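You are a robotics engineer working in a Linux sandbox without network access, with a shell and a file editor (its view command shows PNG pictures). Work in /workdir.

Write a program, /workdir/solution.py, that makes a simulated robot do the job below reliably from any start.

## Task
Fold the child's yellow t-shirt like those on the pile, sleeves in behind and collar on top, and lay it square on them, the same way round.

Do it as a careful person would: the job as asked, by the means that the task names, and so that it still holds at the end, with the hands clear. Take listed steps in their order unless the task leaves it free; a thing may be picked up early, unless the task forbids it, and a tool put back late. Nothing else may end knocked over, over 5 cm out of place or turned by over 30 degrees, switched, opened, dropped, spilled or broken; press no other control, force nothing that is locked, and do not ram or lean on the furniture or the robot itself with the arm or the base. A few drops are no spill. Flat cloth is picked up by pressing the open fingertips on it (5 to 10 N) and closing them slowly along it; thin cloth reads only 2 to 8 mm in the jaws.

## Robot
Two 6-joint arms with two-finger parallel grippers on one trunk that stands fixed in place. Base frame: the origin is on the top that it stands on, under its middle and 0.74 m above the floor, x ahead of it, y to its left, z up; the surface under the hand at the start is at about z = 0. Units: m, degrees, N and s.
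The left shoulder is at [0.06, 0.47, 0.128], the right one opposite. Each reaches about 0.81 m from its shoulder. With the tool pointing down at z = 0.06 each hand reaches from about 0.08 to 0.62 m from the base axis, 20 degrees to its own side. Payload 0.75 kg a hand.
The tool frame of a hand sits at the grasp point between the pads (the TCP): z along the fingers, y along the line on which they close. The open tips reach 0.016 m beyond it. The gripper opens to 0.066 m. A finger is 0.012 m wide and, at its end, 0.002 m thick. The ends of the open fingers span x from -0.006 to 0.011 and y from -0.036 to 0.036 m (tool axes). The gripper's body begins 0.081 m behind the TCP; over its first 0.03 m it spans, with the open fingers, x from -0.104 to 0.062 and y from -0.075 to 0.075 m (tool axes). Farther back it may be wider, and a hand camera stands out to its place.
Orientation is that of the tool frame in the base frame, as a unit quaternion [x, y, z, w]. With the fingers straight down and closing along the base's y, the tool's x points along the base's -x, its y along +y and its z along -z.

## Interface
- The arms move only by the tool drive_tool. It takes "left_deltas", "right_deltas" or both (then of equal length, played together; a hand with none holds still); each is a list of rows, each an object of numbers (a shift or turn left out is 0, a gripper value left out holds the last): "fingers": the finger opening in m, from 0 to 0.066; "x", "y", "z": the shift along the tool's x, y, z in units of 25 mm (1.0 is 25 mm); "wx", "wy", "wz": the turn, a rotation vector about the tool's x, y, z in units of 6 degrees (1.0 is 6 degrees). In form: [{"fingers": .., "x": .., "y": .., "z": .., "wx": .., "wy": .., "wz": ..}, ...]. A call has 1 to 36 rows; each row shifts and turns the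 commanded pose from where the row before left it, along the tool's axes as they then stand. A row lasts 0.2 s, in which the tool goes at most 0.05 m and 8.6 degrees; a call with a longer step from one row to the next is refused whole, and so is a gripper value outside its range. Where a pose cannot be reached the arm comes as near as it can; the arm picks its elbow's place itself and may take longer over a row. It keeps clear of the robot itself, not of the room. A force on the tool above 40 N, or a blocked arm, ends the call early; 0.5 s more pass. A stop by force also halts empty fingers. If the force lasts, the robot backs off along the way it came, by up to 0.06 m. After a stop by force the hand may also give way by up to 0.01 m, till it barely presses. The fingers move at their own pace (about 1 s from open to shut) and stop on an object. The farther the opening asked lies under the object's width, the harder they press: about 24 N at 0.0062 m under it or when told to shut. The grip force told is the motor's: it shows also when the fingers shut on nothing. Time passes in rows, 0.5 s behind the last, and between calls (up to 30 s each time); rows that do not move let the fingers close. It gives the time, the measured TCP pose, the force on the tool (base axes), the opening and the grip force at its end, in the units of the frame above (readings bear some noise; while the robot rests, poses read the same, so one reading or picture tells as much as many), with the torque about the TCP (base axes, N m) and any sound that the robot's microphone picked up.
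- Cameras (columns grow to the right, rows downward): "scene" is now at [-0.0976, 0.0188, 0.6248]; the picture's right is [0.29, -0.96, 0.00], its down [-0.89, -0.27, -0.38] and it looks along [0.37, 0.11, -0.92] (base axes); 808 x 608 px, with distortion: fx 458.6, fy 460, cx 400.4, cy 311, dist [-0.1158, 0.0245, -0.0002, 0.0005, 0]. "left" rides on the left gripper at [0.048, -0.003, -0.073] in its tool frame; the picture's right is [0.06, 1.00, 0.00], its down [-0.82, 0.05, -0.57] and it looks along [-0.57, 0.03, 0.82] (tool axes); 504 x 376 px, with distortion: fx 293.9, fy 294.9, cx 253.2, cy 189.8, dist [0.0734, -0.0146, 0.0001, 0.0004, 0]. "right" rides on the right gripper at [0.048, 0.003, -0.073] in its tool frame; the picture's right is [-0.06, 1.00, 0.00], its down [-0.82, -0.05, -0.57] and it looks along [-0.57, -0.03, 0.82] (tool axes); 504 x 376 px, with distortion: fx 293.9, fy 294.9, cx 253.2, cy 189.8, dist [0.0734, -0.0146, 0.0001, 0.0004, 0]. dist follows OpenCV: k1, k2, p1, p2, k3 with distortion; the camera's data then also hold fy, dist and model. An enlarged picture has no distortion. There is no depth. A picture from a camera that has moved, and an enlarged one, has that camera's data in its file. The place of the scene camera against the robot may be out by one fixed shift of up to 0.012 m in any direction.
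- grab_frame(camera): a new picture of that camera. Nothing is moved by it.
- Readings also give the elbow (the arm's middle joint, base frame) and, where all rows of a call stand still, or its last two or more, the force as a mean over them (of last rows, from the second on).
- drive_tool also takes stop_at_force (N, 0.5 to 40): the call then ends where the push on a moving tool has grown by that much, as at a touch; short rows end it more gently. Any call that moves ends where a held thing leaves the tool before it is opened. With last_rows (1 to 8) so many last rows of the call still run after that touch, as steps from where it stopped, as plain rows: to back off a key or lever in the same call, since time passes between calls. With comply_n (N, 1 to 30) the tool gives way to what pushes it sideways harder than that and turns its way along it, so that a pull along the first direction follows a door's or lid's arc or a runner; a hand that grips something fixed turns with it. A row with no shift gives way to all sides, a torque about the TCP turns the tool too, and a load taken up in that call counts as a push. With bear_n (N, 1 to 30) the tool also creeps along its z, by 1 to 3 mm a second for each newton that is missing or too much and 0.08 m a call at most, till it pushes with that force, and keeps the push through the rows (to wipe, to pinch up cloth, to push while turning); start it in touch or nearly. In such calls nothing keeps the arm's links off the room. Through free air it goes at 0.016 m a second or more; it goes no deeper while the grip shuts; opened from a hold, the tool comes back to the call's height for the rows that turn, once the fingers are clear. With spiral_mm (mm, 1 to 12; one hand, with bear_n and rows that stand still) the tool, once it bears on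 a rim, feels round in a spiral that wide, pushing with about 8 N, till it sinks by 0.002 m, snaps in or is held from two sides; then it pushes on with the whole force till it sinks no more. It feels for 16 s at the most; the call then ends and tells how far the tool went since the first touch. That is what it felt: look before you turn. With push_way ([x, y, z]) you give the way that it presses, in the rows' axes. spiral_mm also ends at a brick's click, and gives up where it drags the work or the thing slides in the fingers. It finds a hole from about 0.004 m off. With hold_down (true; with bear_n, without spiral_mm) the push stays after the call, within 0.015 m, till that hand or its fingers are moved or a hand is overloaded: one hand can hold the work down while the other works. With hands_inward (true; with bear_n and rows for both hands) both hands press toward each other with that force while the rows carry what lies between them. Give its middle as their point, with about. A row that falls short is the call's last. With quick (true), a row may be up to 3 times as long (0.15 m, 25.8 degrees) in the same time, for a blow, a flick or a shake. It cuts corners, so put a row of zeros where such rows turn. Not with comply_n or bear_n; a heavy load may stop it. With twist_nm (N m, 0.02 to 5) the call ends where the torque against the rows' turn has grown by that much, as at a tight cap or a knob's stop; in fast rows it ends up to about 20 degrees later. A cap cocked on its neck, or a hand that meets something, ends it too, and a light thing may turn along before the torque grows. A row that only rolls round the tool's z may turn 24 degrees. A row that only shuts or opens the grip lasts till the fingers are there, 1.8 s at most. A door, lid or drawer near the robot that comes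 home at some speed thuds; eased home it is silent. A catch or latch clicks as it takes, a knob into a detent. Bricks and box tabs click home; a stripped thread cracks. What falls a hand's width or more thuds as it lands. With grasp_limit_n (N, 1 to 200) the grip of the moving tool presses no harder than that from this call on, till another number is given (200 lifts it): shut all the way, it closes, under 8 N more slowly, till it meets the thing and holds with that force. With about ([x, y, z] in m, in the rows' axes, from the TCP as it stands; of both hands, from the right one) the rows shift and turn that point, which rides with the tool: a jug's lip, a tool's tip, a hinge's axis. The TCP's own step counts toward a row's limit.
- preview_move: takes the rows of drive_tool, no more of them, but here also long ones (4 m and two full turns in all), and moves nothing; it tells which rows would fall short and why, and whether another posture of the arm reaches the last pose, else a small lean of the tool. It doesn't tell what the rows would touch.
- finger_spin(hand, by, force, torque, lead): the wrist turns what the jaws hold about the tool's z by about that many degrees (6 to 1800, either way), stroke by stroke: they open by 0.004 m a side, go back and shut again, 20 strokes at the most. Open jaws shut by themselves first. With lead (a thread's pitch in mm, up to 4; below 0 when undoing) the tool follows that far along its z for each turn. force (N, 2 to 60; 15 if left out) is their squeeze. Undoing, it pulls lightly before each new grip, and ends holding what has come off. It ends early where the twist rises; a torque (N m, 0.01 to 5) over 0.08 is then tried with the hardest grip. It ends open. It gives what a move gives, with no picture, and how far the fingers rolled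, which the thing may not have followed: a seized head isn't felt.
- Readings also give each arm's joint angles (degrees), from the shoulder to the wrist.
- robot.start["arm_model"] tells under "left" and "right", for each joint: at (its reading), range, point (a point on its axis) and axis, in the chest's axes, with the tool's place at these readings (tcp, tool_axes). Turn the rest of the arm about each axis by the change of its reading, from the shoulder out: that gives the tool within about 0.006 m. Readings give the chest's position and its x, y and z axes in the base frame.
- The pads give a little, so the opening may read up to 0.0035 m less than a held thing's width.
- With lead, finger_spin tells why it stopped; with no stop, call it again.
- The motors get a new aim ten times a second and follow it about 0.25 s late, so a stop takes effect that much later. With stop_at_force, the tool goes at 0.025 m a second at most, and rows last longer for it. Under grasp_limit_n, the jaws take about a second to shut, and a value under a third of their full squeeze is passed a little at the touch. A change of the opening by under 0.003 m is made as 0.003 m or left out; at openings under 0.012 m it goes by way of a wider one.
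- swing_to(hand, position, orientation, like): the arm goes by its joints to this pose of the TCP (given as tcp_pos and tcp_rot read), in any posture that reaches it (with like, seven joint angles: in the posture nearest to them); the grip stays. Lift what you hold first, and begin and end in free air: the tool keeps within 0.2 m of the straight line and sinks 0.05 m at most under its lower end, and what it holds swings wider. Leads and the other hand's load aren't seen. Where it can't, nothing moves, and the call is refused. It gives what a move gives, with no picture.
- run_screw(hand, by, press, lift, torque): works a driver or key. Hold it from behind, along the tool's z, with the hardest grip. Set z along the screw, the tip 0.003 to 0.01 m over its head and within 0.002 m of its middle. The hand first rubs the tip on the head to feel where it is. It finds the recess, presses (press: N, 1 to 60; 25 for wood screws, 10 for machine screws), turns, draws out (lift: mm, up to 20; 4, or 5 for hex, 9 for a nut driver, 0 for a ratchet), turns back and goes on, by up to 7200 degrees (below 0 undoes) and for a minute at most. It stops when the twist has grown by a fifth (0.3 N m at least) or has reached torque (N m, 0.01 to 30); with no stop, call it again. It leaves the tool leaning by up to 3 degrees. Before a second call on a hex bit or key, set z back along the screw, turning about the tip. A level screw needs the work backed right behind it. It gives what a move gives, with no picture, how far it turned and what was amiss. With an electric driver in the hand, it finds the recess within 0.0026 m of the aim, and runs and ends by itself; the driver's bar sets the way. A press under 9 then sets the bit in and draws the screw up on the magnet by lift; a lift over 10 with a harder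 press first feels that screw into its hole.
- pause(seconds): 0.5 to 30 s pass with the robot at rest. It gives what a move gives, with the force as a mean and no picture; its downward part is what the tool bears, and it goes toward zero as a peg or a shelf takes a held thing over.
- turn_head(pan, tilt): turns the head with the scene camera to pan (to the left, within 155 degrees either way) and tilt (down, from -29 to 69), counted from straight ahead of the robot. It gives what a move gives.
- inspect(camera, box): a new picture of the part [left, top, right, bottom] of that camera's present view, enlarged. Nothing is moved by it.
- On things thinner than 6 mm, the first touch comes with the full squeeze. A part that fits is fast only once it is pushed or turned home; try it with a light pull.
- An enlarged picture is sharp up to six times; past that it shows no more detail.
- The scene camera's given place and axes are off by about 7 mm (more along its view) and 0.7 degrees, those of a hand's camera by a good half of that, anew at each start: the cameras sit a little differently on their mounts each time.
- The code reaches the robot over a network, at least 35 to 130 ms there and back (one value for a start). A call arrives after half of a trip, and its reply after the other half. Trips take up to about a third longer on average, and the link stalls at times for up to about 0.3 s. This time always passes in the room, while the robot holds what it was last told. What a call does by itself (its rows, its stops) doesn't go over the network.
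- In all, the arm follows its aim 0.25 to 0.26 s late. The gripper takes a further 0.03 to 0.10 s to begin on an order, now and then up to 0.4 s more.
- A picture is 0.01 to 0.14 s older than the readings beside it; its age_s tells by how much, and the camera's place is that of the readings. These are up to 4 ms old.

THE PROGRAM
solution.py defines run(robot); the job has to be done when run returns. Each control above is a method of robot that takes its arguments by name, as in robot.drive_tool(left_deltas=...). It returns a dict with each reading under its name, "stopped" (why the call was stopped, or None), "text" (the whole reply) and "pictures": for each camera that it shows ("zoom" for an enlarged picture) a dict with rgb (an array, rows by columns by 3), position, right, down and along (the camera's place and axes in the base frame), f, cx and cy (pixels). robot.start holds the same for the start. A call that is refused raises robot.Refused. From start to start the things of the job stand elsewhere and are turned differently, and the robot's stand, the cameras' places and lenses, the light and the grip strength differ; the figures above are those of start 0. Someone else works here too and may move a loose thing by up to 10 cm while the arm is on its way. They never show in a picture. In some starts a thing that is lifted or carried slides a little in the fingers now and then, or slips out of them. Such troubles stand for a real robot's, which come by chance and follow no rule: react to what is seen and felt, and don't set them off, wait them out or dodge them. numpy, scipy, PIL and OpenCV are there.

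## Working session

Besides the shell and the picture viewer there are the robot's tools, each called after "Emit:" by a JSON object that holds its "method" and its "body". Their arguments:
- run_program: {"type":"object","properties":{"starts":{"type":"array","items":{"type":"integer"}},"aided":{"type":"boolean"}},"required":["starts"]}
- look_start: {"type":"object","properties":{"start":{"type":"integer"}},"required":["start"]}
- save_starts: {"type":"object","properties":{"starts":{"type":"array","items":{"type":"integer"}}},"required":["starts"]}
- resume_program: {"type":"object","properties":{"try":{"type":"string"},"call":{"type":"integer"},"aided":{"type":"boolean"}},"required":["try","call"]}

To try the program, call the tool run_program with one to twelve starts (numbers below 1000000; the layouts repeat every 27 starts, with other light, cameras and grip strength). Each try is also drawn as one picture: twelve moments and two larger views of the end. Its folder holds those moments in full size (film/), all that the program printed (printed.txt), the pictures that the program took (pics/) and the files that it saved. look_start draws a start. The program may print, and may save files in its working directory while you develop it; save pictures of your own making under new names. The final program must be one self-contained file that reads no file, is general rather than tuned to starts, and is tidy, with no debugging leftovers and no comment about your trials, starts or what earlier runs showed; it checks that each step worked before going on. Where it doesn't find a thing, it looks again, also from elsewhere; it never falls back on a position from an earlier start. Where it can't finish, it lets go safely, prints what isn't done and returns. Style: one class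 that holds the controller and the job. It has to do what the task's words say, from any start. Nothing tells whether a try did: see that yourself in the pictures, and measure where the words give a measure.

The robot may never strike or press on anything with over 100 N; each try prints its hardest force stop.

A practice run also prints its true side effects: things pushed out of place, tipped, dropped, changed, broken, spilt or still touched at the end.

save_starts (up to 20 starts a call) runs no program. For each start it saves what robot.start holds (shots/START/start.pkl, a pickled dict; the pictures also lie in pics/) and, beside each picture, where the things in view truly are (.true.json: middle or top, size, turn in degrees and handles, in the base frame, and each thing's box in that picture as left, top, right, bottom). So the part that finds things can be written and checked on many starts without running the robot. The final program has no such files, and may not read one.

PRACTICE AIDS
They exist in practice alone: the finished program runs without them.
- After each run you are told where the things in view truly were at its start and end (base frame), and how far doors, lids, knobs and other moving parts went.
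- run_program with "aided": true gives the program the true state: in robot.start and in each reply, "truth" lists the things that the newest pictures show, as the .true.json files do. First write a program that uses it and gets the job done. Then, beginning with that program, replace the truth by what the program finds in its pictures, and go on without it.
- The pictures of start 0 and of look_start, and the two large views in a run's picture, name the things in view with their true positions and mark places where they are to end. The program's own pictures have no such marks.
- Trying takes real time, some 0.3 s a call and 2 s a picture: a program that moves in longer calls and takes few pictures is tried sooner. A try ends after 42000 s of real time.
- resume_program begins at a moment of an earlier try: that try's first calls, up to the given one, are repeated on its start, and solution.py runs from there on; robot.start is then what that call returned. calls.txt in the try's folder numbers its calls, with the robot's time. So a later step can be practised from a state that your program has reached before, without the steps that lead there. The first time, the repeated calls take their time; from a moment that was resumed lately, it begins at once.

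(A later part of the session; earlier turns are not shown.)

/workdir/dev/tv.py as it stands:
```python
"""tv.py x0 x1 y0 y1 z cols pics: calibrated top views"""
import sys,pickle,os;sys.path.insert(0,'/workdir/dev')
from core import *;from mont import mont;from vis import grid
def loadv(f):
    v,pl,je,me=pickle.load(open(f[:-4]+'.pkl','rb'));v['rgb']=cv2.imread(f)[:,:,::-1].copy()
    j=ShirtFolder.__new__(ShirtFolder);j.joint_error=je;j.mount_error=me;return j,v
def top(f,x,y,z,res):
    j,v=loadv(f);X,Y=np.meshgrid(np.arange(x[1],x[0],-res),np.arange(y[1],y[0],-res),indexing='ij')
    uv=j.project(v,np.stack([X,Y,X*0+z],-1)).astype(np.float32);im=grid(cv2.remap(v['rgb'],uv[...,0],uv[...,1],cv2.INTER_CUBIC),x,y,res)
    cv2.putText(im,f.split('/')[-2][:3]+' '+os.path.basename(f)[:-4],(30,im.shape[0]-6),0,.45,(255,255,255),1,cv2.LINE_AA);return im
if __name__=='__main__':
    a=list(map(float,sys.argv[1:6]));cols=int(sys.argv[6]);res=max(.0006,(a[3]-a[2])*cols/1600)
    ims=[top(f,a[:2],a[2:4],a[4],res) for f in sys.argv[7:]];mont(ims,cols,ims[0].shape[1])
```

```bash
cd /workdir && sed -n 1,460p dev/core.py
```

```text
"""Folds the yellow t-shirt like those on the pile and lays it square on top of them.

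The shirt lies face down. Its sides are folded in and its hem is brought over to the shoulders. The packet is
then lifted by its fold, turned round as it hangs, and laid out chest up on the pile.
"""
from contextlib import suppress

import cv2
import numpy as np
from scipy.ndimage import binary_fill_holes, map_coordinates
from scipy.optimize import least_squares
from scipy.spatial.transform import Rotation

HANDS = ("left", "right")
SIDES = {"left": 1, "right": -1}
UP = np.array([0.0, 0.0, 1.0])
LEVEL = np.array([1.0, 1.0, 0.0])
TIP = np.array([0.0, 0.0, 0.016])       # fingertips in the tool frame
OPEN = 0.066
HEAD_POSES = ((15, 56), (0, 60), (30, 52), (-20, 56), (15, 45))     # pan and tilt to look from
GRID = np.stack(np.meshgrid(np.arange(0.0, 0.6, 0.001), np.arange(-0.45, 0.65, 0.001), 0.0,
                            indexing="ij"), -1)[:, :, 0]            # the table in millimetre cells

FLAT_Z, STRIP_Z, PACKET_Z = 0.002, 0.008, 0.015     # height of the shirt's outline: open, sides in, halved
RIM = 0.7                               # height of the pile's outline, as a part of its whole height
ROUNDING = 0.007                        # the pile is this much larger than its outline seems
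SLEEVE_SLACK = 0.09                     # a sleeve is carried this much short of its mirror image, then drawn on
CREASE_BULGE = 0.001                    # a side's crease eases outward by this much when the sleeve is let go
HEM_INSET, SIDE_INSET = 0.010, 0.016    # where the hem's corners are pinched
HEM_ROLL = 88                           # degrees outward that the wrists can face all the way to the shoulders
FOLD_ALLOWANCE = 0.016                  # the chest half gets this much more than half of the length
HEM_OFFSET = 0.004                      # the hem goes this far left, as the halves shear when they are laid out
SCOOP_TILT, SCOOP_OPENING = 25, 0.063   # the fingers as they take the packet by its fold
DRAG = 0.028                            # the collar lands this far short of its place, so that drawing smooths it
LAYING_SKEW = 2.0                       # degrees to the left by which the shirt tends to come down turned
BASE_RADIUS = 0.112                     # the room that the left arm's base takes up
EDGE_TOLERANCE, JUT_TOLERANCE, TWIST_TOLERANCE = 0.025, 0.015, 12
RELAY_FROM = 1.25                       # laying it again loosens the fold, so it takes this many tolerances


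def heading(degrees):
    return np.array([np.cos(np.radians(degrees)), np.sin(np.radians(degrees)), 0.0])


def bearing(vector):
    return np.degrees(np.arctan2(vector[1], vector[0]))


def turn(rotvec):
    return cv2.Rodrigues(np.asarray(rotvec, float))[0]


def rotvec(matrix):
    return Rotation.from_matrix(matrix).as_rotvec()


def fingers_down(yaw, tilt=0.0, toward=0.0):
    """Tool axes: the hand camera faces the heading yaw, the fingers lean by tilt to the heading toward."""
    return turn(np.radians(tilt) * heading(toward - 90)) @ turn(np.radians(yaw) * UP) @ np.diag([-1.0, 1.0, -1.0])


def grown(mask, cells):
    return cv2.distanceTransform((~mask).astype(np.uint8), cv2.DIST_L2, 5) <= cells


def shrunk(mask, cells):
    return ~grown(~mask, cells)


def bridged(mask, cells):
    return shrunk(grown(mask, cells), cells) | mask


def patches(mask):
    """The connected parts of a mask, largest first."""
    _, labels, stats, _ = cv2.connectedComponentsWithStats(mask.astype(np.uint8))
    return [labels == label + 1 for label in np.argsort(-stats[1:, cv2.CC_STAT_AREA])[:6]] or [mask]


def require(condition, trouble):
    if not condition:
        raise RuntimeError(trouble)


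class ShirtFolder:
    """Poses are the true ones of the point between the fingertips, as (position, axes).

    Directions called "along" run from the collar down the shirt, "across" to the left of that.
    """

    def __init__(self, robot):
        self.robot = robot
        self.troubles = (RuntimeError, ValueError, robot.Refused)
        self.state = robot.start
        self.model = robot.start["arm_model"]
        self.chest = np.array(robot.start["chest position"], float)
        self.joint_error = {hand: np.zeros(7) for hand in HANDS}
        self.mount_error = {camera: np.zeros(6) for camera in HANDS + ("scene",)}
        self.lag_sums = {hand: np.tile([[0.1, 0.0, 0.0], [0.0, 0.02, 0.0]], (7, 1, 1)) for hand in HANDS}
        self.command, self.goal, self.trim, self.posture, self.drift = {}, {}, {}, {}, {}
        self.trail = {}                 # for each hand that holds cloth, the poses by which to put it back
        self.overview = self.shirt = self.pile = self.laid = None
        for hand in HANDS:
            self.restart(hand)

    # ---------------------------------------------------------------- kinematics

    def joints(self, hand):
        return np.radians(self.state[hand + "_joint angles"])

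    def chain(self, hand, joints):
        """The tool's pose, and a point and the axis of each joint, at these joint angles."""
        model = self.model[hand]
        axes, shift = np.eye(3), self.chest
        hinges = []
        angles = joints - np.radians(model["at"])
        for angle, point, axis in zip(angles, np.array(model["point"]), np.array(model["axis"])):
            hinges.append((axes @ point + shift, axes @ axis))
            step = turn(angle * axis)
            shift, axes = shift + axes @ (point - step @ point), axes @ step
        return axes @ model["tcp"] + shift, axes @ np.transpose(model["tool_axes"]), np.array(hinges)

    @staticmethod
    def displacement(hinges, angles):
        """The rigid motion that the hand makes when the joints turn on by these angles."""
        axes, shift = np.eye(3), np.zeros(3)
        for (point, axis), angle in zip(hinges, angles):
            step = turn(angle * axis)
            shift, axes = shift + axes @ (point - step @ point), axes @ step
        return shift, axes

    def solve(self, hand, position, axes, joints):
        """Joint angles near the given ones for a pose of the tool."""
        for _ in range(6):
            at, turned, hinges = self.chain(hand, joints)
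            miss = np.r_[position - at, 0.2 * rotvec(axes @ turned.T)]
            slope = np.c_[np.cross(hinges[:, 1], at - hinges[:, 0]), 0.2 * hinges[:, 1]]
            joints = joints + slope @ np.linalg.solve(slope.T @ slope + 1e-4 * np.eye(6), miss)
        return joints

    def reading(self, hand):
        """The tool's pose as the motors tell it."""
        return np.array(self.state[hand + "_tcp_pos"]), Rotation.from_quat(self.state[hand + "_tcp_rot"]).as_matrix()

    def pose(self, hand):
        """The fingertips' pose with the arm's errors taken out."""
        position, axes = self.reading(hand)
        shift, turned = self.displacement(self.chain(hand, self.joints(hand))[2], self.joint_error[hand])
        return turned @ (position + axes @ TIP) + shift, turned @ axes

    def resync(self, hand):
        """Makes the hand's goal the pose that it has."""
        self.goal[hand], self.posture[hand] = self.pose(hand), self.joints(hand) + self.joint_error[hand]
        self.trim[hand], self.drift[hand] = np.zeros(3), np.zeros(7)

    def restart(self, hand):
        """Goes on from where the hand is, as the robot's own rows do after a stop."""
        self.command[hand] = self.reading(hand)
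        self.resync(hand)

    def loads(self, hand):
        """What makes each joint rest off its aim: the way it last turned (friction) and the hand's lever (weight)."""
        position, _, hinges = self.chain(hand, self.posture[hand])
        lever = np.cross(hinges[:, 1], (hinges[5, 0] + position) / 2 - hinges[:, 0])[:, 2]
        return np.c_[self.drift[hand], lever]

    def learn_lag(self, hand):
        """Adds how far the joints now rest from their aim to the least-squares sums that predict it."""
        joints, loads = self.joints(hand), self.loads(hand)
        position, axes, _ = self.chain(hand, joints)
        (at, turned), (aim, aim_axes) = self.reading(hand), self.command[hand]
        lag = joints - self.solve(hand, position + aim - at, aim_axes @ turned.T @ axes, joints)
        self.lag_sums[hand] += loads[:, :, None] * np.c_[loads, lag][:, None, :]

    def aim(self, hand, position, axes):
        """The pose to command next, so that the fingertips truly come to this one."""
        position = position + self.trim[hand] - axes @ TIP
        before, self.posture[hand] = self.posture[hand], self.solve(hand, position, axes, self.posture[hand])
        self.drift[hand] = np.clip(self.drift[hand] + (self.posture[hand] - before) / np.radians(0.5), -1, 1)
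        sums = self.lag_sums[hand]
        lag = (np.linalg.solve(sums[..., :2], sums[..., 2:])[..., 0] * self.loads(hand)).sum(1)
        shift, turned = self.displacement(self.chain(hand, self.posture[hand])[2], -self.joint_error[hand] - lag)
        return turned @ position + shift, turned @ axes

    # ---------------------------------------------------------------- motion

    def rows(self, waypoints):
        """Rows that take each hand on to its (position, axes, opening)."""
        steps = {}
        for hand, (position, axes, _) in waypoints.items():
            (start, turned), self.command[hand] = self.command[hand], self.aim(hand, position, axes)
            steps[hand] = turned.T @ (self.command[hand][0] - start), rotvec(turned.T @ self.command[hand][1])
            self.goal[hand] = position, axes
        count = 1 + int(max(max(np.linalg.norm(shift) / 0.049, np.degrees(np.linalg.norm(swing)) / 8.4)
                            for shift, swing in steps.values()))
        rows = [{} for _ in range(count)]
        for hand, (shift, swing) in steps.items():
            for index, row in enumerate(rows):
                step = np.r_[turn(-swing * index / count) @ shift / 0.025, np.degrees(swing) / 6] / count
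                row[hand] = dict(zip(("x", "y", "z", "wx", "wy", "wz"), step.round(5).tolist()))
                if waypoints[hand][2] is not None:
                    row[hand]["fingers"] = round(float(waypoints[hand][2]), 5)
        return rows

    def follow(self, paths):
        """Plays equally long lists of (position, axes, opening), one for each hand; None keeps the opening."""
        waypoints = [dict(zip(paths, points)) for points in zip(*paths.values())]
        while waypoints:
            part = waypoints[:20]
            rows = [row for points in part for row in self.rows(points)]
            if not all(self.drive({hand: [row[hand] for row in rows[first:first + 36]] for hand in paths})
                       for first in range(0, len(rows), 36)):
                misses = [max(np.linalg.norm(self.goal[hand][0] - points[hand][0]) for hand in paths)
                          for points in part]
                require(min(misses) < 0.03, "the place is out of the arm's reach")
                part = part[:np.argmin(misses) + 1]
            for hand in set(paths) & set(self.trail):
                self.trail[hand] += [points[hand][:2] for points in part]
            require(all(map(self.holds, self.trail)), "the cloth slipped out of the fingers")
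            waypoints = waypoints[len(part):]

    def drive(self, rows):
        """Sends rows to the arms; tells whether all of them could be reached."""
        self.state = self.robot.drive_tool(**{hand + "_deltas": deltas for hand, deltas in rows.items()})
        short = self.state["stopped"] or "out of reach" in self.state["text"]
        if short:
            for hand in rows:
                self.restart(hand)
        require(not self.state["stopped"], f"the arm was stopped ({self.state['stopped']})")
        return not short

    def move(self, goals, step=0.035):
        """Takes each hand straight to its (position, axes, opening); None keeps the axes or the opening."""
        spans = {}
        for hand, (position, axes, _) in goals.items():
            start, turned = self.goal[hand]
            spans[hand] = position - start, np.zeros(3) if axes is None else rotvec(axes @ turned.T)
        count = 1 + int(max(max(np.linalg.norm(shift) / step, np.degrees(np.linalg.norm(swing)) / 6.5)
                            for shift, swing in spans.values()))
        self.follow({hand: [(self.goal[hand][0] + shift * part, turn(swing * part) @ self.goal[hand][1], goals[hand][2])
                            for part in np.arange(1, count + 1) / count]
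                     for hand, (shift, swing) in spans.items()})
        for hand, (position, _, _) in goals.items():
            if position[2] > 0.035 and hand not in self.trail:
                self.learn_lag(hand)

    def shift(self, hands, by, step=0.02):
        self.move({hand: (self.goal[hand][0] + by, None, None) for hand in hands}, step)

    def settle(self, hands):
        """Takes out what is left between the goal and the hand."""
        for _ in range(2):
            misses = {hand: self.goal[hand][0] - self.pose(hand)[0] for hand in hands}
            misses = {hand: miss for hand, miss in misses.items() if np.linalg.norm(miss) > 0.0025}
            if not misses:
                return
            for hand, miss in misses.items():
                self.trim[hand] = np.clip(self.trim[hand] + 0.7 * miss, -0.015, 0.015)
            self.follow({hand: [(*self.goal[hand], None)] for hand in misses})

    def park(self, hands=HANDS):
        """Takes the hands up and aside, out of the scene camera's view of the work."""
        goals = {}
        for hand in hands:
            self.trim[hand] = np.zeros(3)
            goals[hand] = np.array([0.33, SIDES[hand] * 0.30, 0.24]), fingers_down(-35 * SIDES[hand]), OPEN
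        self.move(goals, 0.04)

    # ---------------------------------------------------------------- gripping

    def holds(self, hand):
        return self.state[hand + "_opening"] > 0.0007

    def press(self, hands, force):
        """Lowers the fingertips till they bear with about this force, beyond the 3 N that friction shows."""
        for _ in range(5):
            missing = {hand: force + 3 - self.state[hand + "_ft_force"][2] for hand in hands}
            deeper = {hand: [(self.goal[hand][0] - UP * min(0.0013 * miss, 0.006), self.goal[hand][1], None)]
                      for hand, miss in missing.items() if miss > 1.2}
            if not deeper:
                return
            self.follow(deeper)

    def touch_down(self, grips, opening, force, mask, height):
        """Sets the open fingers of each hand down at its (position, axes), if the shirt still lies as in the mask."""
        rest = {hand: position + UP * abs(axes[2, 1]) * opening / 2 for hand, (position, axes) in grips.items()}
        self.move({hand: (rest[hand] + 0.09 * UP, grips[hand][1], opening) for hand in grips}, 0.04)
        self.shift(grips, -0.05 * UP)
        self.settle(grips)
        strayed = self.cloth(self.picture("scene"), height) & ~grown(mask | self.cloth(self.overview, height), 7)
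        require(strayed.sum() < 400, "the shirt was moved")
        self.follow({hand: [(rest[hand] + over * UP, grips[hand][1], None) for over in (0.028, 0.016, 0.006, -0.004)]
                     for hand in grips})
        self.press(grips, force)

    def shut(self, hands):
        self.drive({hand: [{"fingers": 0.0}] for hand in hands})
        require(all(map(self.holds, hands)), "the fingers got no hold of the cloth")
        for hand in hands:
            self.trail[hand], self.trim[hand] = [self.pose(hand)], np.zeros(3)

    def release(self, hands, opening):
        for hand in hands:
            self.trail.pop(hand, None)
        self.drive({hand: [{"fingers": opening}] for hand in hands})

    def swing_clear(self, hand):
        """Parks a hand by way of the posture that its arm began the job in."""
        start = self.robot.start
        self.state = self.robot.swing_to(hand=hand, position=start[hand + "_tcp_pos"],
                                         orientation=start[hand + "_tcp_rot"], like=start[hand + "_joint angles"])
        self.restart(hand)
        self.park([hand])

    def withdraw(self):
        """Lifts the empty hands and parks them, going by their joints where the straight way is barred."""
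        with suppress(*self.troubles):
            self.move({hand: (position + np.clip(0.24 - position[2], 0, 0.09) * UP, None, None)
                       for hand, (position, _) in self.goal.items()}, 0.02)
        try:
            self.park()
        except self.troubles:
            for hand in HANDS:
                with suppress(*self.troubles):
                    self.swing_clear(hand)

    def back_out(self):
        """Lays held cloth back where it was taken up, lets go, and takes the hands clear."""
        trails, self.trail = self.trail, {}
        if any(map(self.holds, trails)):
            with suppress(*self.troubles):
                self.follow({hand: [(*pose, None) for pose in trail[::-1]] for hand, trail in trails.items()})
        with suppress(*self.troubles):
            self.release(HANDS, 0.03)
        self.withdraw()

    @staticmethod
    def arch(start, end, height, rows, bulge=0.0):
        """Points of an arched path, with the part of the way that each has come."""
        parts = np.linspace(0, 1, rows + 1)[1:]
        parts = (parts + (1 - np.cos(np.pi * parts)) / 2) / 2
        lift = UP * (height - (start[2] + end[2]) / 2) + bulge
        return [(start + (end - start) * part + lift * np.sin(np.pi * part), part) for part in parts]

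    # ---------------------------------------------------------------- cameras

    def picture(self, camera, box=None):
        """A picture with the camera's place as the robot gives it."""
        reply = self.robot.inspect(camera=camera, box=box) if box else self.robot.grab_frame(camera=camera)
        shot = next(iter(reply["pictures"].values()))
        lens = np.array([[shot["f"], 0, shot["cx"]], [0, shot.get("fy", shot["f"]), shot["cy"]], [0, 0, 1]])
        axes = Rotation.from_matrix(np.transpose([shot["right"], shot["down"], shot["along"]])).as_matrix()
        hinges = self.chain(camera, self.joints(camera))[2] if camera in HANDS else None
        return dict(camera=camera, rgb=shot["rgb"], lens=lens, dist=np.array(shot.get("dist", np.zeros(5)), float),
                    given=(np.array(shot["position"]), axes), hinges=hinges)

    def place(self, view):
        """The true position and axes of the camera that took the picture."""
        position, axes = view["given"]
        error = self.mount_error[view["camera"]]
        position, axes = position + axes @ error[3:], axes @ turn(error[:3])
        if view["hinges"] is None:
            return position, axes
        shift, turned = self.displacement(view["hinges"], self.joint_error[view["camera"]])
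        return turned @ position + shift, turned @ axes

    def project(self, view, points):
        position, axes = self.place(view)
        local = (points - position) @ axes
        flat = local[..., :2] / np.maximum(local[..., 2:], 1e-6)
        square = np.minimum((flat ** 2).sum(-1, keepdims=True), 2.0)
        flat = flat * (1 + view["dist"][0] * square + view["dist"][1] * square ** 2)
        return flat * np.diag(view["lens"])[:2] + view["lens"][:2, 2]

    def meet(self, view, rays, height):
        """Where rays of the camera meet a level plane."""
        position, axes = self.place(view)
        rays = rays @ axes.T
        return position + rays * ((height - position[2]) / rays[:, 2:])

    def from_above(self, view, image, height):
        """The image laid out on the millimetre grid of a level plane."""
        pixels = self.project(view, GRID + height * UP).astype(np.float32)
        return cv2.remap(image, pixels[..., 0], pixels[..., 1], cv2.INTER_LINEAR)

    def footprint(self, view, mask, *heights):
        """The grid cells that a thing covers, given its mask in a picture and the heights of its rim."""
        cells = np.all([self.from_above(view, mask.astype(np.uint8) * 255, height) > 127 for height in heights], 0)
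        return grown(shrunk(cells, 1.5), 1.5)

    def close_up(self, points, margin=0.04):
        """An enlarged scene picture of the surroundings of these points."""
        corners = np.array(np.meshgrid(*zip(points.min(0) - margin * LEVEL, points.max(0) + margin))).reshape(3, -1).T
        pixels, size = self.project(self.overview, corners), self.overview["rgb"].shape[1::-1]
        box = np.r_[pixels.min(0).clip(0, size), pixels.max(0).clip(0, size)]
        return self.picture("scene", box.astype(int).tolist())

    def in_view(self, points):
        """Whether the points keep clear of the overview's border."""
        pixels = self.project(self.overview, points)
        return (pixels > 4).all() and (pixels < np.subtract(self.overview["rgb"].shape[1::-1], 5)).all()

    def search(self, find):
        """Runs find on a new overview of the scene, turning the head elsewhere for as long as it fails."""
        for pan, tilt in HEAD_POSES[1:] + HEAD_POSES[:1]:
            self.overview = self.picture("scene")
            try:
                return find()
            except self.troubles as trouble:
                missing = trouble
            self.state = self.robot.turn_head(pan=pan, tilt=tilt)
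        raise missing

    # ---------------------------------------------------------------- seeing the shirt

    @staticmethod
    def yellow(rgb):
        hue, saturation, value = cv2.split(cv2.cvtColor(cv2.GaussianBlur(rgb, (0, 0), 0.7), cv2.COLOR_RGB2HSV))
        return (hue > 14) & (hue < 36) & (saturation > 120) & (value > 40)

    def cloth(self, view, *heights):
        """The grid cells that the yellow shirt covers, with its print and the dark gaps between its layers."""
        mask = patches(bridged(self.footprint(view, self.yellow(view["rgb"]), *heights), 5))[0]
        return binary_fill_holes(bridged(mask, 10))

    def find_shirt(self, height):
        """Finds the shirt in the overview, then takes its outline from an enlarged picture."""
        points = GRID[self.cloth(self.overview, height)] + height * UP
        require(len(points) > 8000 and self.in_view(points), "the yellow shirt is not in sight")
        return self.cloth(self.close_up(points), height)

    def look(self, height):
        return self.search(lambda: self.find_shirt(height))

    @staticmethod
    def edge(points, along, side, first, last):
        """A point on the left (side 1) or right edge between two parts of the length, and the edge's direction."""
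        across = np.cross(UP, along)
        u, v = points @ along, side * points @ across
        stations = u.min() + np.ptp(u) * np.linspace(first, last, 9)
        reach = side * np.array([v[np.abs(u - station) < 0.003].max() for station in stations])
        slope = np.polyfit(stations, reach, 1)[0]
        return stations.mean() * along + reach.mean() * across, heading(bearing(along + slope * across))

    def rectangle(self, mask, along):
        """The rectangle that a folded shirt fills, and how far cloth juts out of it."""
        left, right = (self.edge(GRID[mask], along, side, 0.2, 0.85)[0] for side in SIDES.values())
        across, middle = np.cross(UP, along), (left + right) / 2
        u, v = (GRID[mask] - middle) @ along, (GRID[mask] - middle) @ across
        near, far, width = u.min(), u[np.abs(v) < 0.015].max(initial=0), (left - right) @ across
        return dict(along=along, across=across, length=far - near, width=width, mask=mask,
                    collar=middle + near * along, end=middle + far * along, centre=middle + (near + far) / 2 * along,
                    jut=max(np.abs(v).max() - width / 2, u.max() - far))

    def centre_line(self, mask, along, *spans):
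        """Points midway between the shirt's sides, one for each span of its length."""
        return [sum(self.edge(GRID[mask], along, side, *span)[0] for side in SIDES.values()) / 2 for span in spans]

    def measure_folded(self, mask):
        """The rectangle of the shirt with its sides folded in, running midway between these."""
```

```bash
cd /workdir && sed -n 460,900p dev/core.py
```

```text
        """The rectangle of the shirt with its sides folded in, running midway between these."""
        along = self.shirt["along"]
        for _ in range(3):
            along = heading(bearing(sum(self.edge(GRID[mask], along, side, 0.2, 0.85)[1] for side in SIDES.values())))
        return self.rectangle(mask, along)

    @staticmethod
    def measure_open_shirt(mask):
        """How the spread shirt lies: it runs along its line of symmetry, away from the sleeves."""
        points = GRID[mask]
        centre, sample, filled = points.mean(0), points[::37], mask.astype(np.float32)

        def symmetry(angle):
            across = heading(angle + 90)
            mirrored = sample - 2 * np.outer((sample - centre) @ across, across)
            return map_coordinates(filled, ((mirrored - GRID[0, 0]) * 1000).T[:2], order=1).mean()

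        angle = max(np.arange(0, 180, 3.0), key=symmetry)
        angle = max(angle + np.arange(-3, 3, 0.2), key=symmetry)
        require(len(points) > 30000 and symmetry(angle) > 0.9, "the shirt is not seen lying spread out")
        along, across = heading(angle), heading(angle + 90)
        sleeve = points[np.argmax(np.abs((points - centre) @ across))]
        return dict(along=along * np.sign((centre - sleeve) @ along), floor=0.0, chest_up=False)

    # ---------------------------------------------------------------- seeing the pile

    def tints(self, view):
        """The picture's colours relative to the bare table's, scaled to full brightness."""
        rgb = cv2.GaussianBlur(view["rgb"], (0, 0), 1.0).astype(np.float32) + 4
        table = self.from_above(view, rgb, 0.0)[::4, ::4][GRID[::4, ::4, 0] < 0.4]
        table = table[table.min(1) > 0.6 * table.max(1) + 10]
        require(len(table) > 0, "the table is not in sight")
        rgb = rgb / np.median(table / table.mean(1, keepdims=True), 0)
        return rgb / rgb.max(2, keepdims=True)

    def coloured(self, view):
        """The mask of what is neither grey nor the yellow shirt with its print."""
        shirt = grown(binary_fill_holes(patches(self.yellow(view["rgb"]))[0]), 3)
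        if shirt.mean() < 0.004:
            shirt[:] = False
        return (self.tints(view).min(2) < 0.79) & (view["rgb"].max(2) > 45) & ~shirt

    def find_pile(self, view, top):
        """The rectangle of the folded shirts; their collar end is the one with the dark seams."""
        cells = self.footprint(view, binary_fill_holes(self.coloured(view)), RIM * top)
        for mask in patches(grown(shrunk(cells, 5), 5)):
            _, sides, angle = cv2.minAreaRect(GRID[mask][:, :2].astype(np.float32))
            if 0.11 < min(sides) and max(sides) < 0.26 and mask.sum() * 1e-6 > 0.75 * sides[0] * sides[1]:
                inner, tints = shrunk(mask, 12), self.from_above(view, self.tints(view), RIM * top)
                tint = np.median(tints[inner], 0)
                plain = inner & ~grown(inner & (np.linalg.norm(tints - tint, axis=2) > 0.2), 5)
                light = cv2.GaussianBlur(self.from_above(view, view["rgb"].max(2), RIM * top), (0, 0), 1.5)
                seams = cv2.morphologyEx(light, cv2.MORPH_BLACKHAT, np.ones((15, 15)))[plain].astype(float) ** 2
                way = GRID[plain].mean(0) - np.average(GRID[plain], 0, seams + 1e-3)
                along = max((heading(angle + 90 * quarter) for quarter in range(4)), key=way.dot)
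                require(way @ along > 0.012, "it does not show which way round the pile lies")
                return dict(self.rectangle(mask, along), top=top, tint=tint)
        raise RuntimeError("the pile of folded shirts is not in sight")

    def sight_pile(self, top):
        """Finds the pile in the overview; gives it with an enlarged picture of it."""
        points = GRID[self.find_pile(self.overview, top)["mask"]]
        require(self.in_view(points), "the pile of folded shirts is not wholly in sight")
        view = self.close_up(points)
        return self.find_pile(view, top), view

    def pile_moved(self):
        """Whether the pile's colour shows beside the place where it was measured."""
        view, pile = self.picture("scene"), self.pile
        alike = np.linalg.norm(self.tints(view) - pile["tint"], axis=2) < 0.12
        seen = self.footprint(view, self.coloured(view) & alike, RIM * pile["top"])
        return (shrunk(seen, 3) & grown(pile["mask"], 100) & ~grown(pile["mask"], 8)).sum() > 300

    def measure_pile(self):
        """Finds the pile, and its height as that at which the scene and the hand camera see the same pattern."""
        pile, scene = self.search(lambda: self.sight_pile(0.03))
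        self.move({"left": (pile["centre"] + [0.0, -0.02, 0.18], fingers_down(0, 20, 180), OPEN)}, 0.04)
        views = scene, self.picture("left")
        self.park(["left"])
        points, tints = GRID[shrunk(pile["mask"], 25)][::5], [self.tints(view) for view in views]

        def likeness(height):
            seen = [np.array([map_coordinates(plane, self.project(view, points + height * UP).T[::-1], order=1)
                              for plane in tint.transpose(2, 0, 1)]) for view, tint in zip(views, tints)]
            return np.corrcoef([(colours - colours.mean(1, keepdims=True)).ravel() for colours in seen])[0, 1]

        top = max(np.arange(0.01, 0.12, 0.001), key=likeness)
        require(likeness(top) > 0.6, "the cameras disagree about the pile")
        return self.find_pile(scene, top)

    # ---------------------------------------------------------------- calibration

    def outline(self, view):
        """Rays to the shirt's edge in a hand camera's picture, but for where fingers hide it."""
        mask = patches(self.yellow(view["rgb"]))[0]
        if mask.mean() < 0.02:
            return np.zeros((0, 3))
        value = view["rgb"].max(2)
        hidden = grown(value < 0.55 * np.median(value[mask]), 5)
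        hidden[:4] = hidden[-4:] = hidden[:, :4] = hidden[:, -4:] = True
        contours = cv2.findContours(mask.astype(np.uint8), cv2.RETR_EXTERNAL, cv2.CHAIN_APPROX_NONE)[0]
        edge = max(contours, key=len)[::6]
        rays = np.c_[cv2.undistortPoints(edge.astype(float), view["lens"], view["dist"])[:, 0], np.ones(len(edge))]
        steep = rays @ view["given"][1][2] < -0.4 * np.linalg.norm(rays, axis=1)
        return rays[steep & ~hidden[edge[:, 0, 1], edge[:, 0, 0]]]

    def fit_errors(self, scene, views):
        """Fits joint and camera errors that make all pictures agree on the shirt's edge; gives the misfit left."""
        mask = shrunk(grown(patches(self.yellow(scene["rgb"]))[0], 2), 2).astype(np.uint8)
        distance = cv2.distanceTransform(1 - mask, cv2.DIST_L2, 5) - cv2.distanceTransform(mask, cv2.DIST_L2, 5)
        pixel_size = 1.15 * scene["given"][0][2] / scene["lens"][0, 0]
        distance = cv2.GaussianBlur(distance, (0, 0), 1.5).astype(float) * pixel_size
        outlines = [self.outline(view) for view in views]
        # The expected size of each error: an arm's joints, then its camera's turn and shift; last the scene camera.
        arm = np.r_[np.radians([1.5, 1.0, 0.01, 1.0, 3.0, 1.5, 2.0]), np.radians([0.3] * 3), [0.003] * 3]
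        spread = np.r_[arm, arm, np.radians([0.5] * 3), [0.008] * 3]

        def misfit(errors):
            parts = np.split(errors * spread, [7, 13, 20, 26])
            self.joint_error = dict(left=parts[0], right=parts[2])
            self.mount_error = dict(left=parts[1], right=parts[3], scene=parts[4])
            points = np.vstack([self.meet(view, rays, FLAT_Z) for view, rays in zip(views, outlines)])
            return map_coordinates(distance, self.project(scene, points).T[::-1], order=1, mode="nearest")

        def cost(errors, reach):
            miss = misfit(errors) / reach
            return np.r_[np.sign(miss) * np.sqrt(np.log1p(miss ** 2)) * reach / 0.006, errors]

        errors = np.zeros(len(spread))
        for reach in (0.02, 0.006, 0.002):
            errors = least_squares(cost, errors, args=(reach,), max_nfev=12).x
        return np.median(np.abs(misfit(errors)))

    def calibrate(self):
        """Shows the shirt to both hand cameras from several postures, and fits the arms' errors to that."""
        # shift from the shirt's middle (ahead, to the hand's own side, up), yaw, tilt, toward
        postures = [((0.13, 0.11, 0.10), 0, 0, 0), ((-0.03, 0.13, 0.12), 60, 0, 0), ((-0.01, 0.14, 0.15), -90, 0, 0),
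                    ((0.13, 0.12, 0.06), -90, 15, -90), ((0.05, 0.06, 0.07), -90, 30, 180),
                    ((-0.06, -0.10, 0.08), -90, 35, -90), ((-0.07, -0.16, 0.05), -90, 40, -90)]
        mask = self.cloth(self.overview, FLAT_Z)
        scene, views = self.close_up(GRID[mask]), []
        for hand, side in SIDES.items():
            for shift, yaw, tilt, toward in postures:
                position = GRID[mask].mean(0) + np.multiply(shift, [1, side, 1])
                self.move({hand: (position, fingers_down(side * yaw, tilt, side * toward), OPEN)}, 0.04)
                views.append(self.picture(hand))
            self.shift([hand], 0.1 * UP, 0.035)
            self.park([hand])
        require((self.cloth(self.picture("scene"), FLAT_Z) & ~grown(mask, 3)).sum() < 300, "the shirt was moved")
        misfit = self.fit_errors(scene, views)
        for hand in HANDS:
            self.resync(hand)
        require(misfit < 0.002, "the cameras disagree about the shirt")

    def survey(self):
        """Brings shirt and pile into one view, calibrates the arms on the shirt, and measures both."""
        self.park()
        self.state = self.robot.turn_head(pan=HEAD_POSES[0][0], tilt=HEAD_POSES[0][1])
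        self.search(lambda: (self.measure_open_shirt(self.find_shirt(FLAT_Z)), self.find_pile(self.overview, 0.03)))
        self.calibrate()
        self.shirt = self.measure_open_shirt(self.look(FLAT_Z))
        self.pile = self.measure_pile()

    # ---------------------------------------------------------------- folding the sides in

    def crease(self, mask, along, out):
        """How far along out a side's crease belongs, so that the collar lies in the middle of the pile's width."""
        points = GRID[mask]
        collar = points[points @ along < (points @ along).min() + 0.01] @ out
        require(np.ptp(collar) > 0.07, "the collar is not in sight")
        return (collar.min() + collar.max() + self.pile["width"]) / 2 - CREASE_BULGE

    def overhang(self, mask, along, out):
        """How far the cloth reaches beyond where a side's crease belongs."""
        return (GRID[mask] @ out).max() - self.crease(mask, along, out)

    def carry_sleeve(self, hand, mask, along, out):
        """Pinches the cuff of the sleeve that points in the direction out, and carries it over the shirt's back."""
        yaw, way = bearing(out), heading(bearing(out - 0.27 * along))
        grip = GRID[mask][np.argmax(GRID[mask] @ way)] - 0.008 * way
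        end = grip - (2 * (grip @ out - self.crease(mask, along, out)) - SLEEVE_SLACK) * out - 0.005 * along
        self.touch_down({hand: (grip, fingers_down(yaw, 40, yaw))}, 0.03, 5.0, mask, FLAT_Z)
        self.shut([hand])
        # Swinging out toward the hem turns the whole side over with the sleeve; the lean keeps the wrist bent.
        arch = self.arch(grip + 0.008 * UP, end + 0.035 * UP, 0.08, 14, 0.035 * along)
        self.follow({hand: [(point, fingers_down(yaw, 40 + 10 * part, yaw - 20 * SIDES[hand] * part), None)
                            for point, part in arch]})

    def pull_in(self, hand, mask, along, out):
        """Draws the held sleeve on till the side's crease runs straight and where it belongs."""
        for _ in range(3):
            mask = self.cloth(self.close_up(GRID[mask]), STRIP_Z)
            require(self.overhang(mask, along, out) < 0.04, "the side did not turn over")
            point, way = self.edge(GRID[mask], along, -SIDES[hand], 0.15, 0.9)
            flare = np.clip(way @ out, 0, 0.07)
            wide = np.clip(point @ out - self.crease(mask, along, out) - 0.085 * flare, 0, 0.02)
            if wide < 0.002 and flare < 0.012:
                return
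            self.shift([hand], -1.3 * wide * out - 0.17 * flare * along, 0.008)

    def smooth_cuff(self, hand, along, out, height):
        """Lets the sleeve go and strokes its curled cuff out flat, with the fingertips at this height."""
        yaw, cuff = bearing(out), self.goal[hand][0] * LEVEL + 0.01 * along
        self.release([hand], OPEN)
        self.move({hand: (cuff + 0.07 * UP, fingers_down(yaw, 30, yaw - 10 * SIDES[hand]), None)}, 0.02)
        self.move({hand: (cuff + 0.065 * UP + 0.04 * out, None, 0.02)}, 0.02)
        self.move({hand: (cuff + 0.033 * UP + 0.034 * out, None, None)}, 0.015)
        self.move({hand: (cuff + height * UP + 0.016 * out, None, None)}, 0.01)
        self.move({hand: (cuff + height * UP - 0.075 * out, None, None)}, 0.015)
        self.move({hand: (cuff + 0.09 * UP - 0.075 * out, fingers_down(yaw, 15, yaw), None)}, 0.025)
        self.park([hand])

    def fold_side(self, hand, stroke_height):
        """Folds in the side of the shirt that lies across from this hand."""
        mask = self.look(FLAT_Z)
        along = max((self.edge(GRID[mask], self.shirt["along"], side, 0.55, 0.92)[1] for side in SIDES.values()),
                    key=self.shirt["along"].dot)
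        out = -SIDES[hand] * np.cross(UP, along)
        if self.overhang(mask, along, out) > 0.025:
            require(self.overhang(mask, along, out) > 0.08, "a sleeve lies crumpled on the shirt's back")
            self.carry_sleeve(hand, mask, along, out)
            self.pull_in(hand, mask, along, out)
            self.smooth_cuff(hand, along, out, stroke_height)
            mask = self.look(STRIP_Z)
        require(self.overhang(mask, along, out) < 0.025, "a side of the shirt still sticks out")

    # ---------------------------------------------------------------- folding in half

    def take_hem(self, strip):
        """Pinches both corners of the hem, spreads them and draws the strip straight, away from the trunk."""
        along, across, yaw, grips = strip["along"], strip["across"], bearing(strip["along"]), {}
        for hand, side in SIDES.items():
            corner = self.edge(GRID[strip["mask"]], along, side, 0.85, 0.95)[0]
            grip = corner + ((strip["end"] - corner) @ along - HEM_INSET) * along - SIDE_INSET * side * across
            grips[hand] = grip, fingers_down(np.clip(yaw + 90 * side, -HEM_ROLL, HEM_ROLL), 15, yaw - 90 * side)
        require((grips["left"][0] - grips["right"][0]) @ across > 0.09, "the hem does not lie spread out")
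        self.touch_down(grips, 0.036, 4.0, strip["mask"], STRIP_Z)
        self.shut(HANDS)
        draw = np.clip(0.11 - strip["collar"][0], 0.01, 0.05) * along + 0.012 * UP
        self.move({hand: (grips[hand][0] + draw + 0.008 * side * across, None, None)
                   for hand, side in SIDES.items()}, 0.015)

    def lay_hem(self, strip):
        """Carries the held hem over to its mirror image in a line square across the middle of the strip."""
        mask = self.cloth(self.close_up(GRID[strip["mask"]], 0.06), STRIP_Z)
        shoulders, waist = self.centre_line(mask, strip["along"], (0.12, 0.26), (0.43, 0.57))
        along = heading(bearing(waist - shoulders))
        across = np.cross(UP, along)
        collar = shoulders + ((GRID[mask] - shoulders) @ along).min() * along
        middle = collar + (strip["length"] / 2 + FOLD_ALLOWANCE) * along
        apart = (self.goal["left"][0] - self.goal["right"][0]) @ across
        paths = {}
        for hand, side in SIDES.items():
            start, axes = self.goal[hand]
            end = middle - ((start - middle) @ along) * along + (side * apart / 2 + HEM_OFFSET) * across + 0.04 * UP
            paths[hand] = [(point, axes, None) for point, _ in self.arch(start, end, 0.14, 20)]
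        self.follow(paths)
        self.tip_hem_over(along)

    def tip_hem_over(self, along):
        """Lets go while moving on, so that the hem's end, which stands up in the jaws, cannot fall backward."""
        self.release(HANDS, 0.014)
        self.follow({hand: [(position - part * (0.055 * along + 0.004 * UP), axes, 0.014 + 0.028 * part)
                            for part in (0.14, 0.28, 0.44, 0.62, 0.8, 1.0)]
                     for hand, (position, axes) in self.goal.items()})
        self.shift(HANDS, 0.07 * UP)
        self.park()

    def fold_in_half(self):
        longest = self.pile["length"] + 0.04
        strip = self.measure_folded(self.look(STRIP_Z))
        if strip["length"] > longest:
            self.take_hem(strip)
            self.lay_hem(strip)
        require(self.measure_folded(self.look(PACKET_Z))["length"] < longest, "the hem has not come over")

    # ---------------------------------------------------------------- laying it on the pile

    @staticmethod
    def laying_path(collar, yaw, roll, length):
        """The hand's poses from holding the packet hanging over this place to having it laid out from there."""
        # Leaning the fingers keeps the elbow off the wall; the wrist allows more of it toward the left.
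        lean = np.interp(yaw, (0, 35), (37, 44))
        return [(collar + (length - 0.055) * np.sin(angle) ** 1.3 * heading(yaw)
                 + (0.02 + (length - 0.04) * np.cos(angle)) * UP, fingers_down(yaw + roll, tilt, yaw + 180))
                for angle, tilt in np.linspace((0, lean), (np.pi / 2, 50), 13)]

    def take_packet(self, packet):
        """Scoops the folded shirt up by the middle of its fold, till it hangs collar down."""
        along, yaw, floor = packet["along"], bearing(packet["along"]), self.shirt["floor"]
        side = 1 if self.shirt["chest_up"] else -1      # the same finger always gets the chest's side
        axes, lean = fingers_down(yaw + 90 * side, SCOOP_TILT, yaw + 180), np.radians(SCOOP_TILT)
        grip = packet["end"] + (0.004 - SCOOP_OPENING / 2 * np.cos(lean)) * along + floor * UP
        grip -= 0.003 * axes[:, 0]                      # the fingertips are not centred on the tool's axis
        self.touch_down({"left": (grip, axes)}, SCOOP_OPENING, 3.0, packet["mask"], floor + PACKET_Z)
        start, sink = self.goal["left"][0], -SCOOP_OPENING / 2 * np.sin(lean) * UP - 0.006 * along
        self.follow({"left": [(start + sink * part, axes, SCOOP_OPENING * (1 - part))
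                              for part in (0.25, 0.5, 0.72, 1.0)]})
        self.shut(["left"])
        self.follow({"left": [(grip + (0.01 + 0.21 * np.sin(angle)) * UP - (0.096 - 0.09 * np.cos(angle)) * along,
                               fingers_down(yaw + 90 * side, SCOOP_TILT * (1 - angle / np.pi * 2), yaw + 180), None)
                              for angle in np.linspace(0, np.pi / 2, 11)[1:]]})
        # If it has to go back, it is laid out again rather than lowered in a heap.
        back = self.laying_path(packet["collar"] + floor * UP, yaw, 90 * side, packet["length"])
        self.trail["left"] = back[::-1] + [(back[0][0] + 0.05 * UP, back[0][1]), self.goal["left"]]

    def clear_of_base(self, offset, margin):
        """The least offset along the pile, from this one on, at which the collar keeps clear of the arm's base."""
        base = self.chain("left", self.joints("left"))[2][0, 0] * LEVEL - self.pile["collar"]
        beside = max(abs(base @ self.pile["across"]) - 0.06, 0.0)
        if beside > BASE_RADIUS + margin:
            return offset
        return np.clip(base @ self.pile["along"] + np.sqrt((BASE_RADIUS + margin) ** 2 - beside ** 2), offset, 0.015)

    def landing(self):
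        """Where on the pile the collar is set down."""
        return self.pile["collar"] + self.clear_of_base(-DRAG, 0.0) * self.pile["along"]

    def bring_over_pile(self, length):
        """Turns the hanging shirt's chest to the pile's collar end and holds it there, wherever the pile now is."""
        lookout = np.array([0.25, 0.07, self.pile["top"] + length + 0.02])
        for _ in range(3):
            self.move({"left": (lookout, fingers_down(0), None)}, 0.03)
            self.pile = self.search(lambda: self.sight_pile(self.pile["top"]))[0]
            yaw = bearing(self.pile["along"])
            self.move({"left": (lookout + [0.02, 0.08, 0], fingers_down(min(yaw + 90, 80)), None)}, 0.03)
            axes = self.laying_path(self.landing(), yaw, 90, length)[0][1]
            self.move({"left": (self.landing() + lookout[2] * UP, axes, None)}, 0.025)
            if not self.pile_moved():
                return
        raise RuntimeError("the pile keeps moving")

    def draw_into_place(self, along):
        """Draws the laid shirt on by its fold till it lies over the middle of the pile."""
        top = self.pile["top"]
        middle = self.pile["centre"] + (0.004 + self.clear_of_base(0.0, 0.012)) * along
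        for _ in range(4):
            mask = self.cloth(self.close_up(GRID[self.pile["mask"]] + top * UP, 0.06), top + 0.006, top + 0.018)
            require(mask.sum() > 8000, "the shirt is not seen on the pile")
            short = (middle - GRID[mask].mean(0)) @ along
            if short < 0.003:
                return
            self.shift(["left"], min(short, 0.025) * along, 0.008)

    def lay_packet(self, length):
        """Sets the collar end down, lowers the rest away from it, draws the shirt into place and lets go."""
        yaw, top = bearing(self.pile["along"]) - LAYING_SKEW, self.pile["top"]
        along = heading(yaw)
        self.follow({"left": [(*pose, None) for pose in self.laying_path(self.landing() + top * UP, yaw, 90, length)]})
        self.draw_into_place(along)
        self.release(["left"], 0.03)
        self.shirt = dict(along=along, floor=top, chest_up=True)
        clear = self.goal["left"][0] + 0.035 * along + 0.015 * UP
        self.move({"left": (clear, fingers_down(yaw + 90, 42, yaw + 180), None)}, 0.012)
        self.move({"left": (clear + 0.1 * UP, fingers_down(yaw + 90), None)}, 0.03)
        self.park(["left"])

    def view_stack(self):
        """Looks straight down on the pile with the hand's camera; gives the rectangle of the shirt on it."""
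        yaw = bearing(self.pile["along"])
        above = self.pile["centre"] - 0.015 * heading(yaw) + (self.pile["top"] + 0.24) * UP
        self.move({"left": (above, fingers_down(yaw, 20, yaw + 180), OPEN)}, 0.04)
        mask = self.cloth(self.picture("left"), self.pile["top"] + PACKET_Z)
        self.park(["left"])
        require(mask.sum() > 8000, "the shirt is not seen on the pile")
        return self.measure_folded(mask)

    def size_gap(self, folded):
        """By how much the folded shirt differs from the pile in length and in width."""
        return np.abs([folded[extent] - self.pile[extent] - ROUNDING for extent in ("length", "width")])

    def misplacement(self):
        """How far the laid shirt's edges and heading are from the pile's, as a part of what is allowed."""
        offset = np.abs([(self.laid["centre"] - self.pile["centre"]) @ self.pile[way] for way in ("along", "across")])
        twist = np.degrees(np.arccos(min(self.laid["along"] @ self.pile["along"], 1.0)))
        return max((offset + self.size_gap(self.laid) / 2).max() / EDGE_TOLERANCE, twist / TWIST_TOLERANCE)

    def stack(self):
        """Takes the packet from where it lies and lays it on the pile."""
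        packet = self.measure_folded(self.look(self.shirt["floor"] + PACKET_Z))
        require(self.size_gap(packet).max() < 0.035, "the shirt no longer lies folded")
        self.take_packet(packet)
        self.bring_over_pile(packet["length"])
        self.lay_packet(packet["length"])
        require(not self.pile_moved(), "the pile was moved")
        self.laid = self.view_stack()
        require(self.misplacement() < RELAY_FROM, "the shirt does not lie square on the pile")

    # ---------------------------------------------------------------- the job

    def check_neatness(self):
        require(self.size_gap(self.laid).max() < EDGE_TOLERANCE, "its size differs from that of the other shirts")
        require(self.laid["jut"] < JUT_TOLERANCE, "some of its cloth sticks out")
        require(self.misplacement() < 1, "its edges are not in line with those of the other shirts")

    def attempt(self, step):
        """Does a step of the job, backing out and looking anew when it goes wrong."""
        for tries_left in (2, 1, 0):
            try:
                return step()
            except self.troubles:
                self.back_out()
                if not tries_left:
                    raise

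    def run(self):
        steps = [("finding the shirt and the pile", self.survey),
                 ("folding the left side in", lambda: self.fold_side("right", 0.018)),
                 ("folding the right side in", lambda: self.fold_side("left", 0.021)),
                 ("folding the shirt in half", self.fold_in_half),
                 ("laying it square on the pile", self.stack)]
        for index, (_, step) in enumerate(steps):
            try:
                self.attempt(step)
            except self.troubles as trouble:
                print(f"Stopped: {trouble}. Not done: {', '.join(name for name, _ in steps[index:])}.")
                return
        try:
            self.check_neatness()
            print("The shirt lies folded on the pile.")
        except RuntimeError as trouble:
            print(f"The shirt lies on the pile, but is not folded neatly: {trouble}.")


def run(robot):
    ShirtFolder(robot).run()
```

```bash
cd /workdir/dev && cat h14.py; echo ------; cat mk.py; echo ------; cat see.sh; echo ------; cat un.py; echo -----; cat asym.py
```

```text
class X(Dev):
    def fold_side(s,hand,h):
        s.checkpoint('open' if hand=='right' else 'one');super().fold_side(hand,h)
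    def fold_in_half(s):
        s.checkpoint('two');super().fold_in_half()
    def stack(s):
        s.checkpoint('half');super().stack()
def run(robot):
    import os
    s=X(robot);v=V[int(os.getcwd().split('start')[-1].split('_')[0])//27%len(V)];log(v);globals().update(v);s.run()
    if s.pile: s.evaluate()
V=[dict()]
------
"""mk.py experiment.py [checkpoint run_start ...]"""
import sys,base64,zlib,pickle
class Refused(Exception): pass
d='/workdir/dev/';st='None'
if len(sys.argv)>2:
    S={}
    for r in sys.argv[3:]:
        b=open(f'/workdir/runs/{r.replace("_","_start")}/ck_{sys.argv[2]}.pkl','rb').read();o=pickle.loads(b);o.pop('troubles',0);b=pickle.dumps(o);S[r.split('_')[1]]=base64.b64encode(zlib.compress(b)).decode()
        print('resume',r,'call',pickle.loads(b)['ncall'])
    st=repr(S)+"[__import__('os').getcwd().split('start')[-1].split('_')[0]]"
core=open(d+'core.py').read().split('\n\ndef run(robot)')[0]
src=core+f'\nSTATE={st}\n'+open(d+'harness.py').read()+open(d+sys.argv[1]).read()
compile(src,'s','exec');open('/workdir/solution.py','w').write(src)
------
#!/bin/bash
cd /workdir; python3 dev/q.py $1 | cut -c1-200; python3 dev/rep.py $1 pack; python3 dev/rep.py $1 over
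for d in runs/$1_start*; do echo -n "${d##*start}: $(grep ' shut ' $d/log.txt | sed -n 3,4p | awk '{printf "%s/",$NF}') "; done; echo
python3 - <<P
import cv2,numpy as np
a=cv2.imread('m_pack.png');b=cv2.imread('m_over.png');n=330
t=[b[i*n:(i+1)*n,j*n:(j+1)*n] for i in range(b.shape[0]//n) for j in range(4)]
t=[cv2.resize(x,(a.shape[1]//6,)*2,interpolation=cv2.INTER_AREA) for x in t];t+=[t[0]*0]*(-len(t)%6)
cv2.imwrite('m.png',np.vstack([a]+[np.hstack(t[i:i+6]) for i in range(0,len(t),6)]))
P
------
"""un.py run [what]: montage from the program's own pictures (unaided runs)"""
import sys,glob,json,os;sys.path.insert(0,'/workdir/dev')
from core import *;from mont import mont
run=sys.argv[1];what=sys.argv[2] if sys.argv[2:] else 'over'
D=sorted(glob.glob(f'/workdir/runs/{run}_start*'),key=lambda d:int(d.split('start')[-1]))
def load(f):
    s=json.load(open(f[:-4]+'.json'));rgb=cv2.imread(f)[:,:,::-1].copy()
    lens=np.array([[s["f"],0,s["cx"]],[0,s.get("fy",s["f"]),s["cy"]],[0,0,1]]);ax=Rotation.from_matrix(np.transpose([s["right"],s["down"],s["along"]])).as_matrix()
    return dict(camera='scene',rgb=rgb,lens=lens,dist=np.array(s.get('dist',np.zeros(5)),float),given=(np.array(s['position']),ax),hinges=None)
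j=ShirtFolder.__new__(ShirtFolder);j.mount_error=dict(scene=np.zeros(6));ims=[]
for d in D:
    n=d.split('start')[-1]
    if what=='over':
        f=sorted(glob.glob(d+'/pics/*_left.png'))[-1];v=load(f);m=j.cloth(v,.057)
        (cx,cy),sz,an=cv2.minAreaRect(GRID[m][:,:2].astype(np.float32));an=(an+45)%90-45
        A=heading(an);B=np.cross(UP,A);res=.0007;N=380;g=(N/2-np.arange(N))*res;P=np.array([cx,cy,.057])+g[:,None,None]*A+g[None,:,None]*B
        uv=j.project(v,P).astype(np.float32);im=cv2.remap(np.ascontiguousarray(v['rgb'][:,:,::-1]),uv[...,0],uv[...,1],cv2.INTER_CUBIC)
        cv2.rectangle(im,(int(N/2-.0815/res),int(N/2-.089/res)),(int(N/2+.0815/res),int(N/2+.089/res)),(255,0,0))
        L,W=np.ptp(GRID[m]@A)*1e3,np.ptp(GRID[m]@B)*1e3;t=f"{n} {L:.0f}x{W:.0f} fill {m.sum()/L/W:.2f}";print(t,f'ang {an:.0f}')
    else:
        f=sorted(glob.glob(d+'/pics/*_zoom.png'))[int(what)];im=cv2.resize(cv2.imread(f),(400,300),interpolation=cv2.INTER_AREA);t=n
    cv2.putText(im,t,(4,16),0,.55,(255,255,255),1,cv2.LINE_AA);ims.append(im)
mont(ims,4,ims[0].shape[1],'/workdir/m_un.png')
-----
import sys,glob,re,ast
from tv import *
def pick(d,pat,i):
    f=sorted(glob.glob(f'{d}/p*_{pat}.png'),key=lambda f:int(os.path.basename(f)[1:].split('_')[0]));return f[i] if f and -len(f)<=i<len(f) else None
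def truth(d,tag): return [ast.literal_eval(l.split(' ',2)[2]) for l in open(d+'/log.txt') if l.startswith('TRUTH '+tag)]
ALL=[]
for run in sys.argv[1:]:
  R=[]
  for d in sorted(glob.glob(f'/workdir/runs/{run}_start*'),key=lambda d:int(d.split('start')[-1])):
    f=pick(d,'evaluate_l',0);L=open(d+'/log.txt').read()
    if not f or 'BACKOUT' in L: continue
    E=truth(d,'end');T=[t for t in E if 'pink' in t['name']][0]
    j,v=loadv(f);A=heading(T['yaw']-90);B=np.cross(UP,A);c=np.array(T['centre'])*LEVEL
    g=(np.arange(300)-150)*.001;P=c+g[:,None,None]*A+g[None,:,None]*B+.06*UP;uv=j.project(v,P).astype(np.float32)
    im=cv2.remap(v['rgb'],uv[...,0],uv[...,1],cv2.INTER_LINEAR)
    m=cv2.remap(j.yellow(v['rgb']).astype(np.uint8)*255,uv[...,0],uv[...,1],cv2.INTER_LINEAR)>127;m=binary_fill_holes(patches(m)[0])
    h,s,_=cv2.split(cv2.cvtColor(im,cv2.COLOR_RGB2HSV));red=patches(shrunk(m,4)&((h<9)|(h>170))&(s>110))[0]
    p=np.argwhere(red).astype(float);cen=p.mean(0);w,V=np.linalg.eigh(np.cov(p.T));b=V[:,1]*np.sign(V[1,1]);a=np.array([b[1],-b[0]])
    cv=(((p-cen)@b).max()+((p-cen)@b).min())/2
    q=np.argwhere(m)-cen;u,vv=q@a,q@b-cv;st=[-55,-30,0,30,55]
    l=[vv[abs(u-t)<2].max(initial=0) for t in st];r=[-vv[abs(u-t)<2].min(initial=0) for t in st]
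    R.append(l+r+[np.degrees(np.arctan2(a[1],a[0])),T['yaw']-90]);print(run,d.split('start')[-1],np.round(R[-1]).astype(int))
  print(run,'mean',np.mean(R,0).round(1));ALL+=R
ALL=np.array(ALL)
for k in(ALL[:,-1]<-5,ALL[:,-1]>=-5): print(k.sum(),ALL[k].mean(0).round(1),ALL[k].std(0).round(1))
```

```bash
cd /workdir && ls runs | tail -30; ls runs/$(ls runs | tail -1); df -h /workdir | tail -1
```

```text
050_start573
050_start574
050_start575
050_start576
050_start577
050_start578
051_start594
051_start595
051_start596
051_start597
051_start598
051_start599
051_start600
051_start601
051_start602
051_start603
051_start604
051_start605
052_start14
052_start15
052_start16
052_start17
052_start18
052_start19
052_start20
052_start21
052_start22
052_start23
052_start24
052_start25
calls.txt
film
film.png
pics
printed.txt
solution.py
/dev/vda        252G   12G   70G  14% /
```

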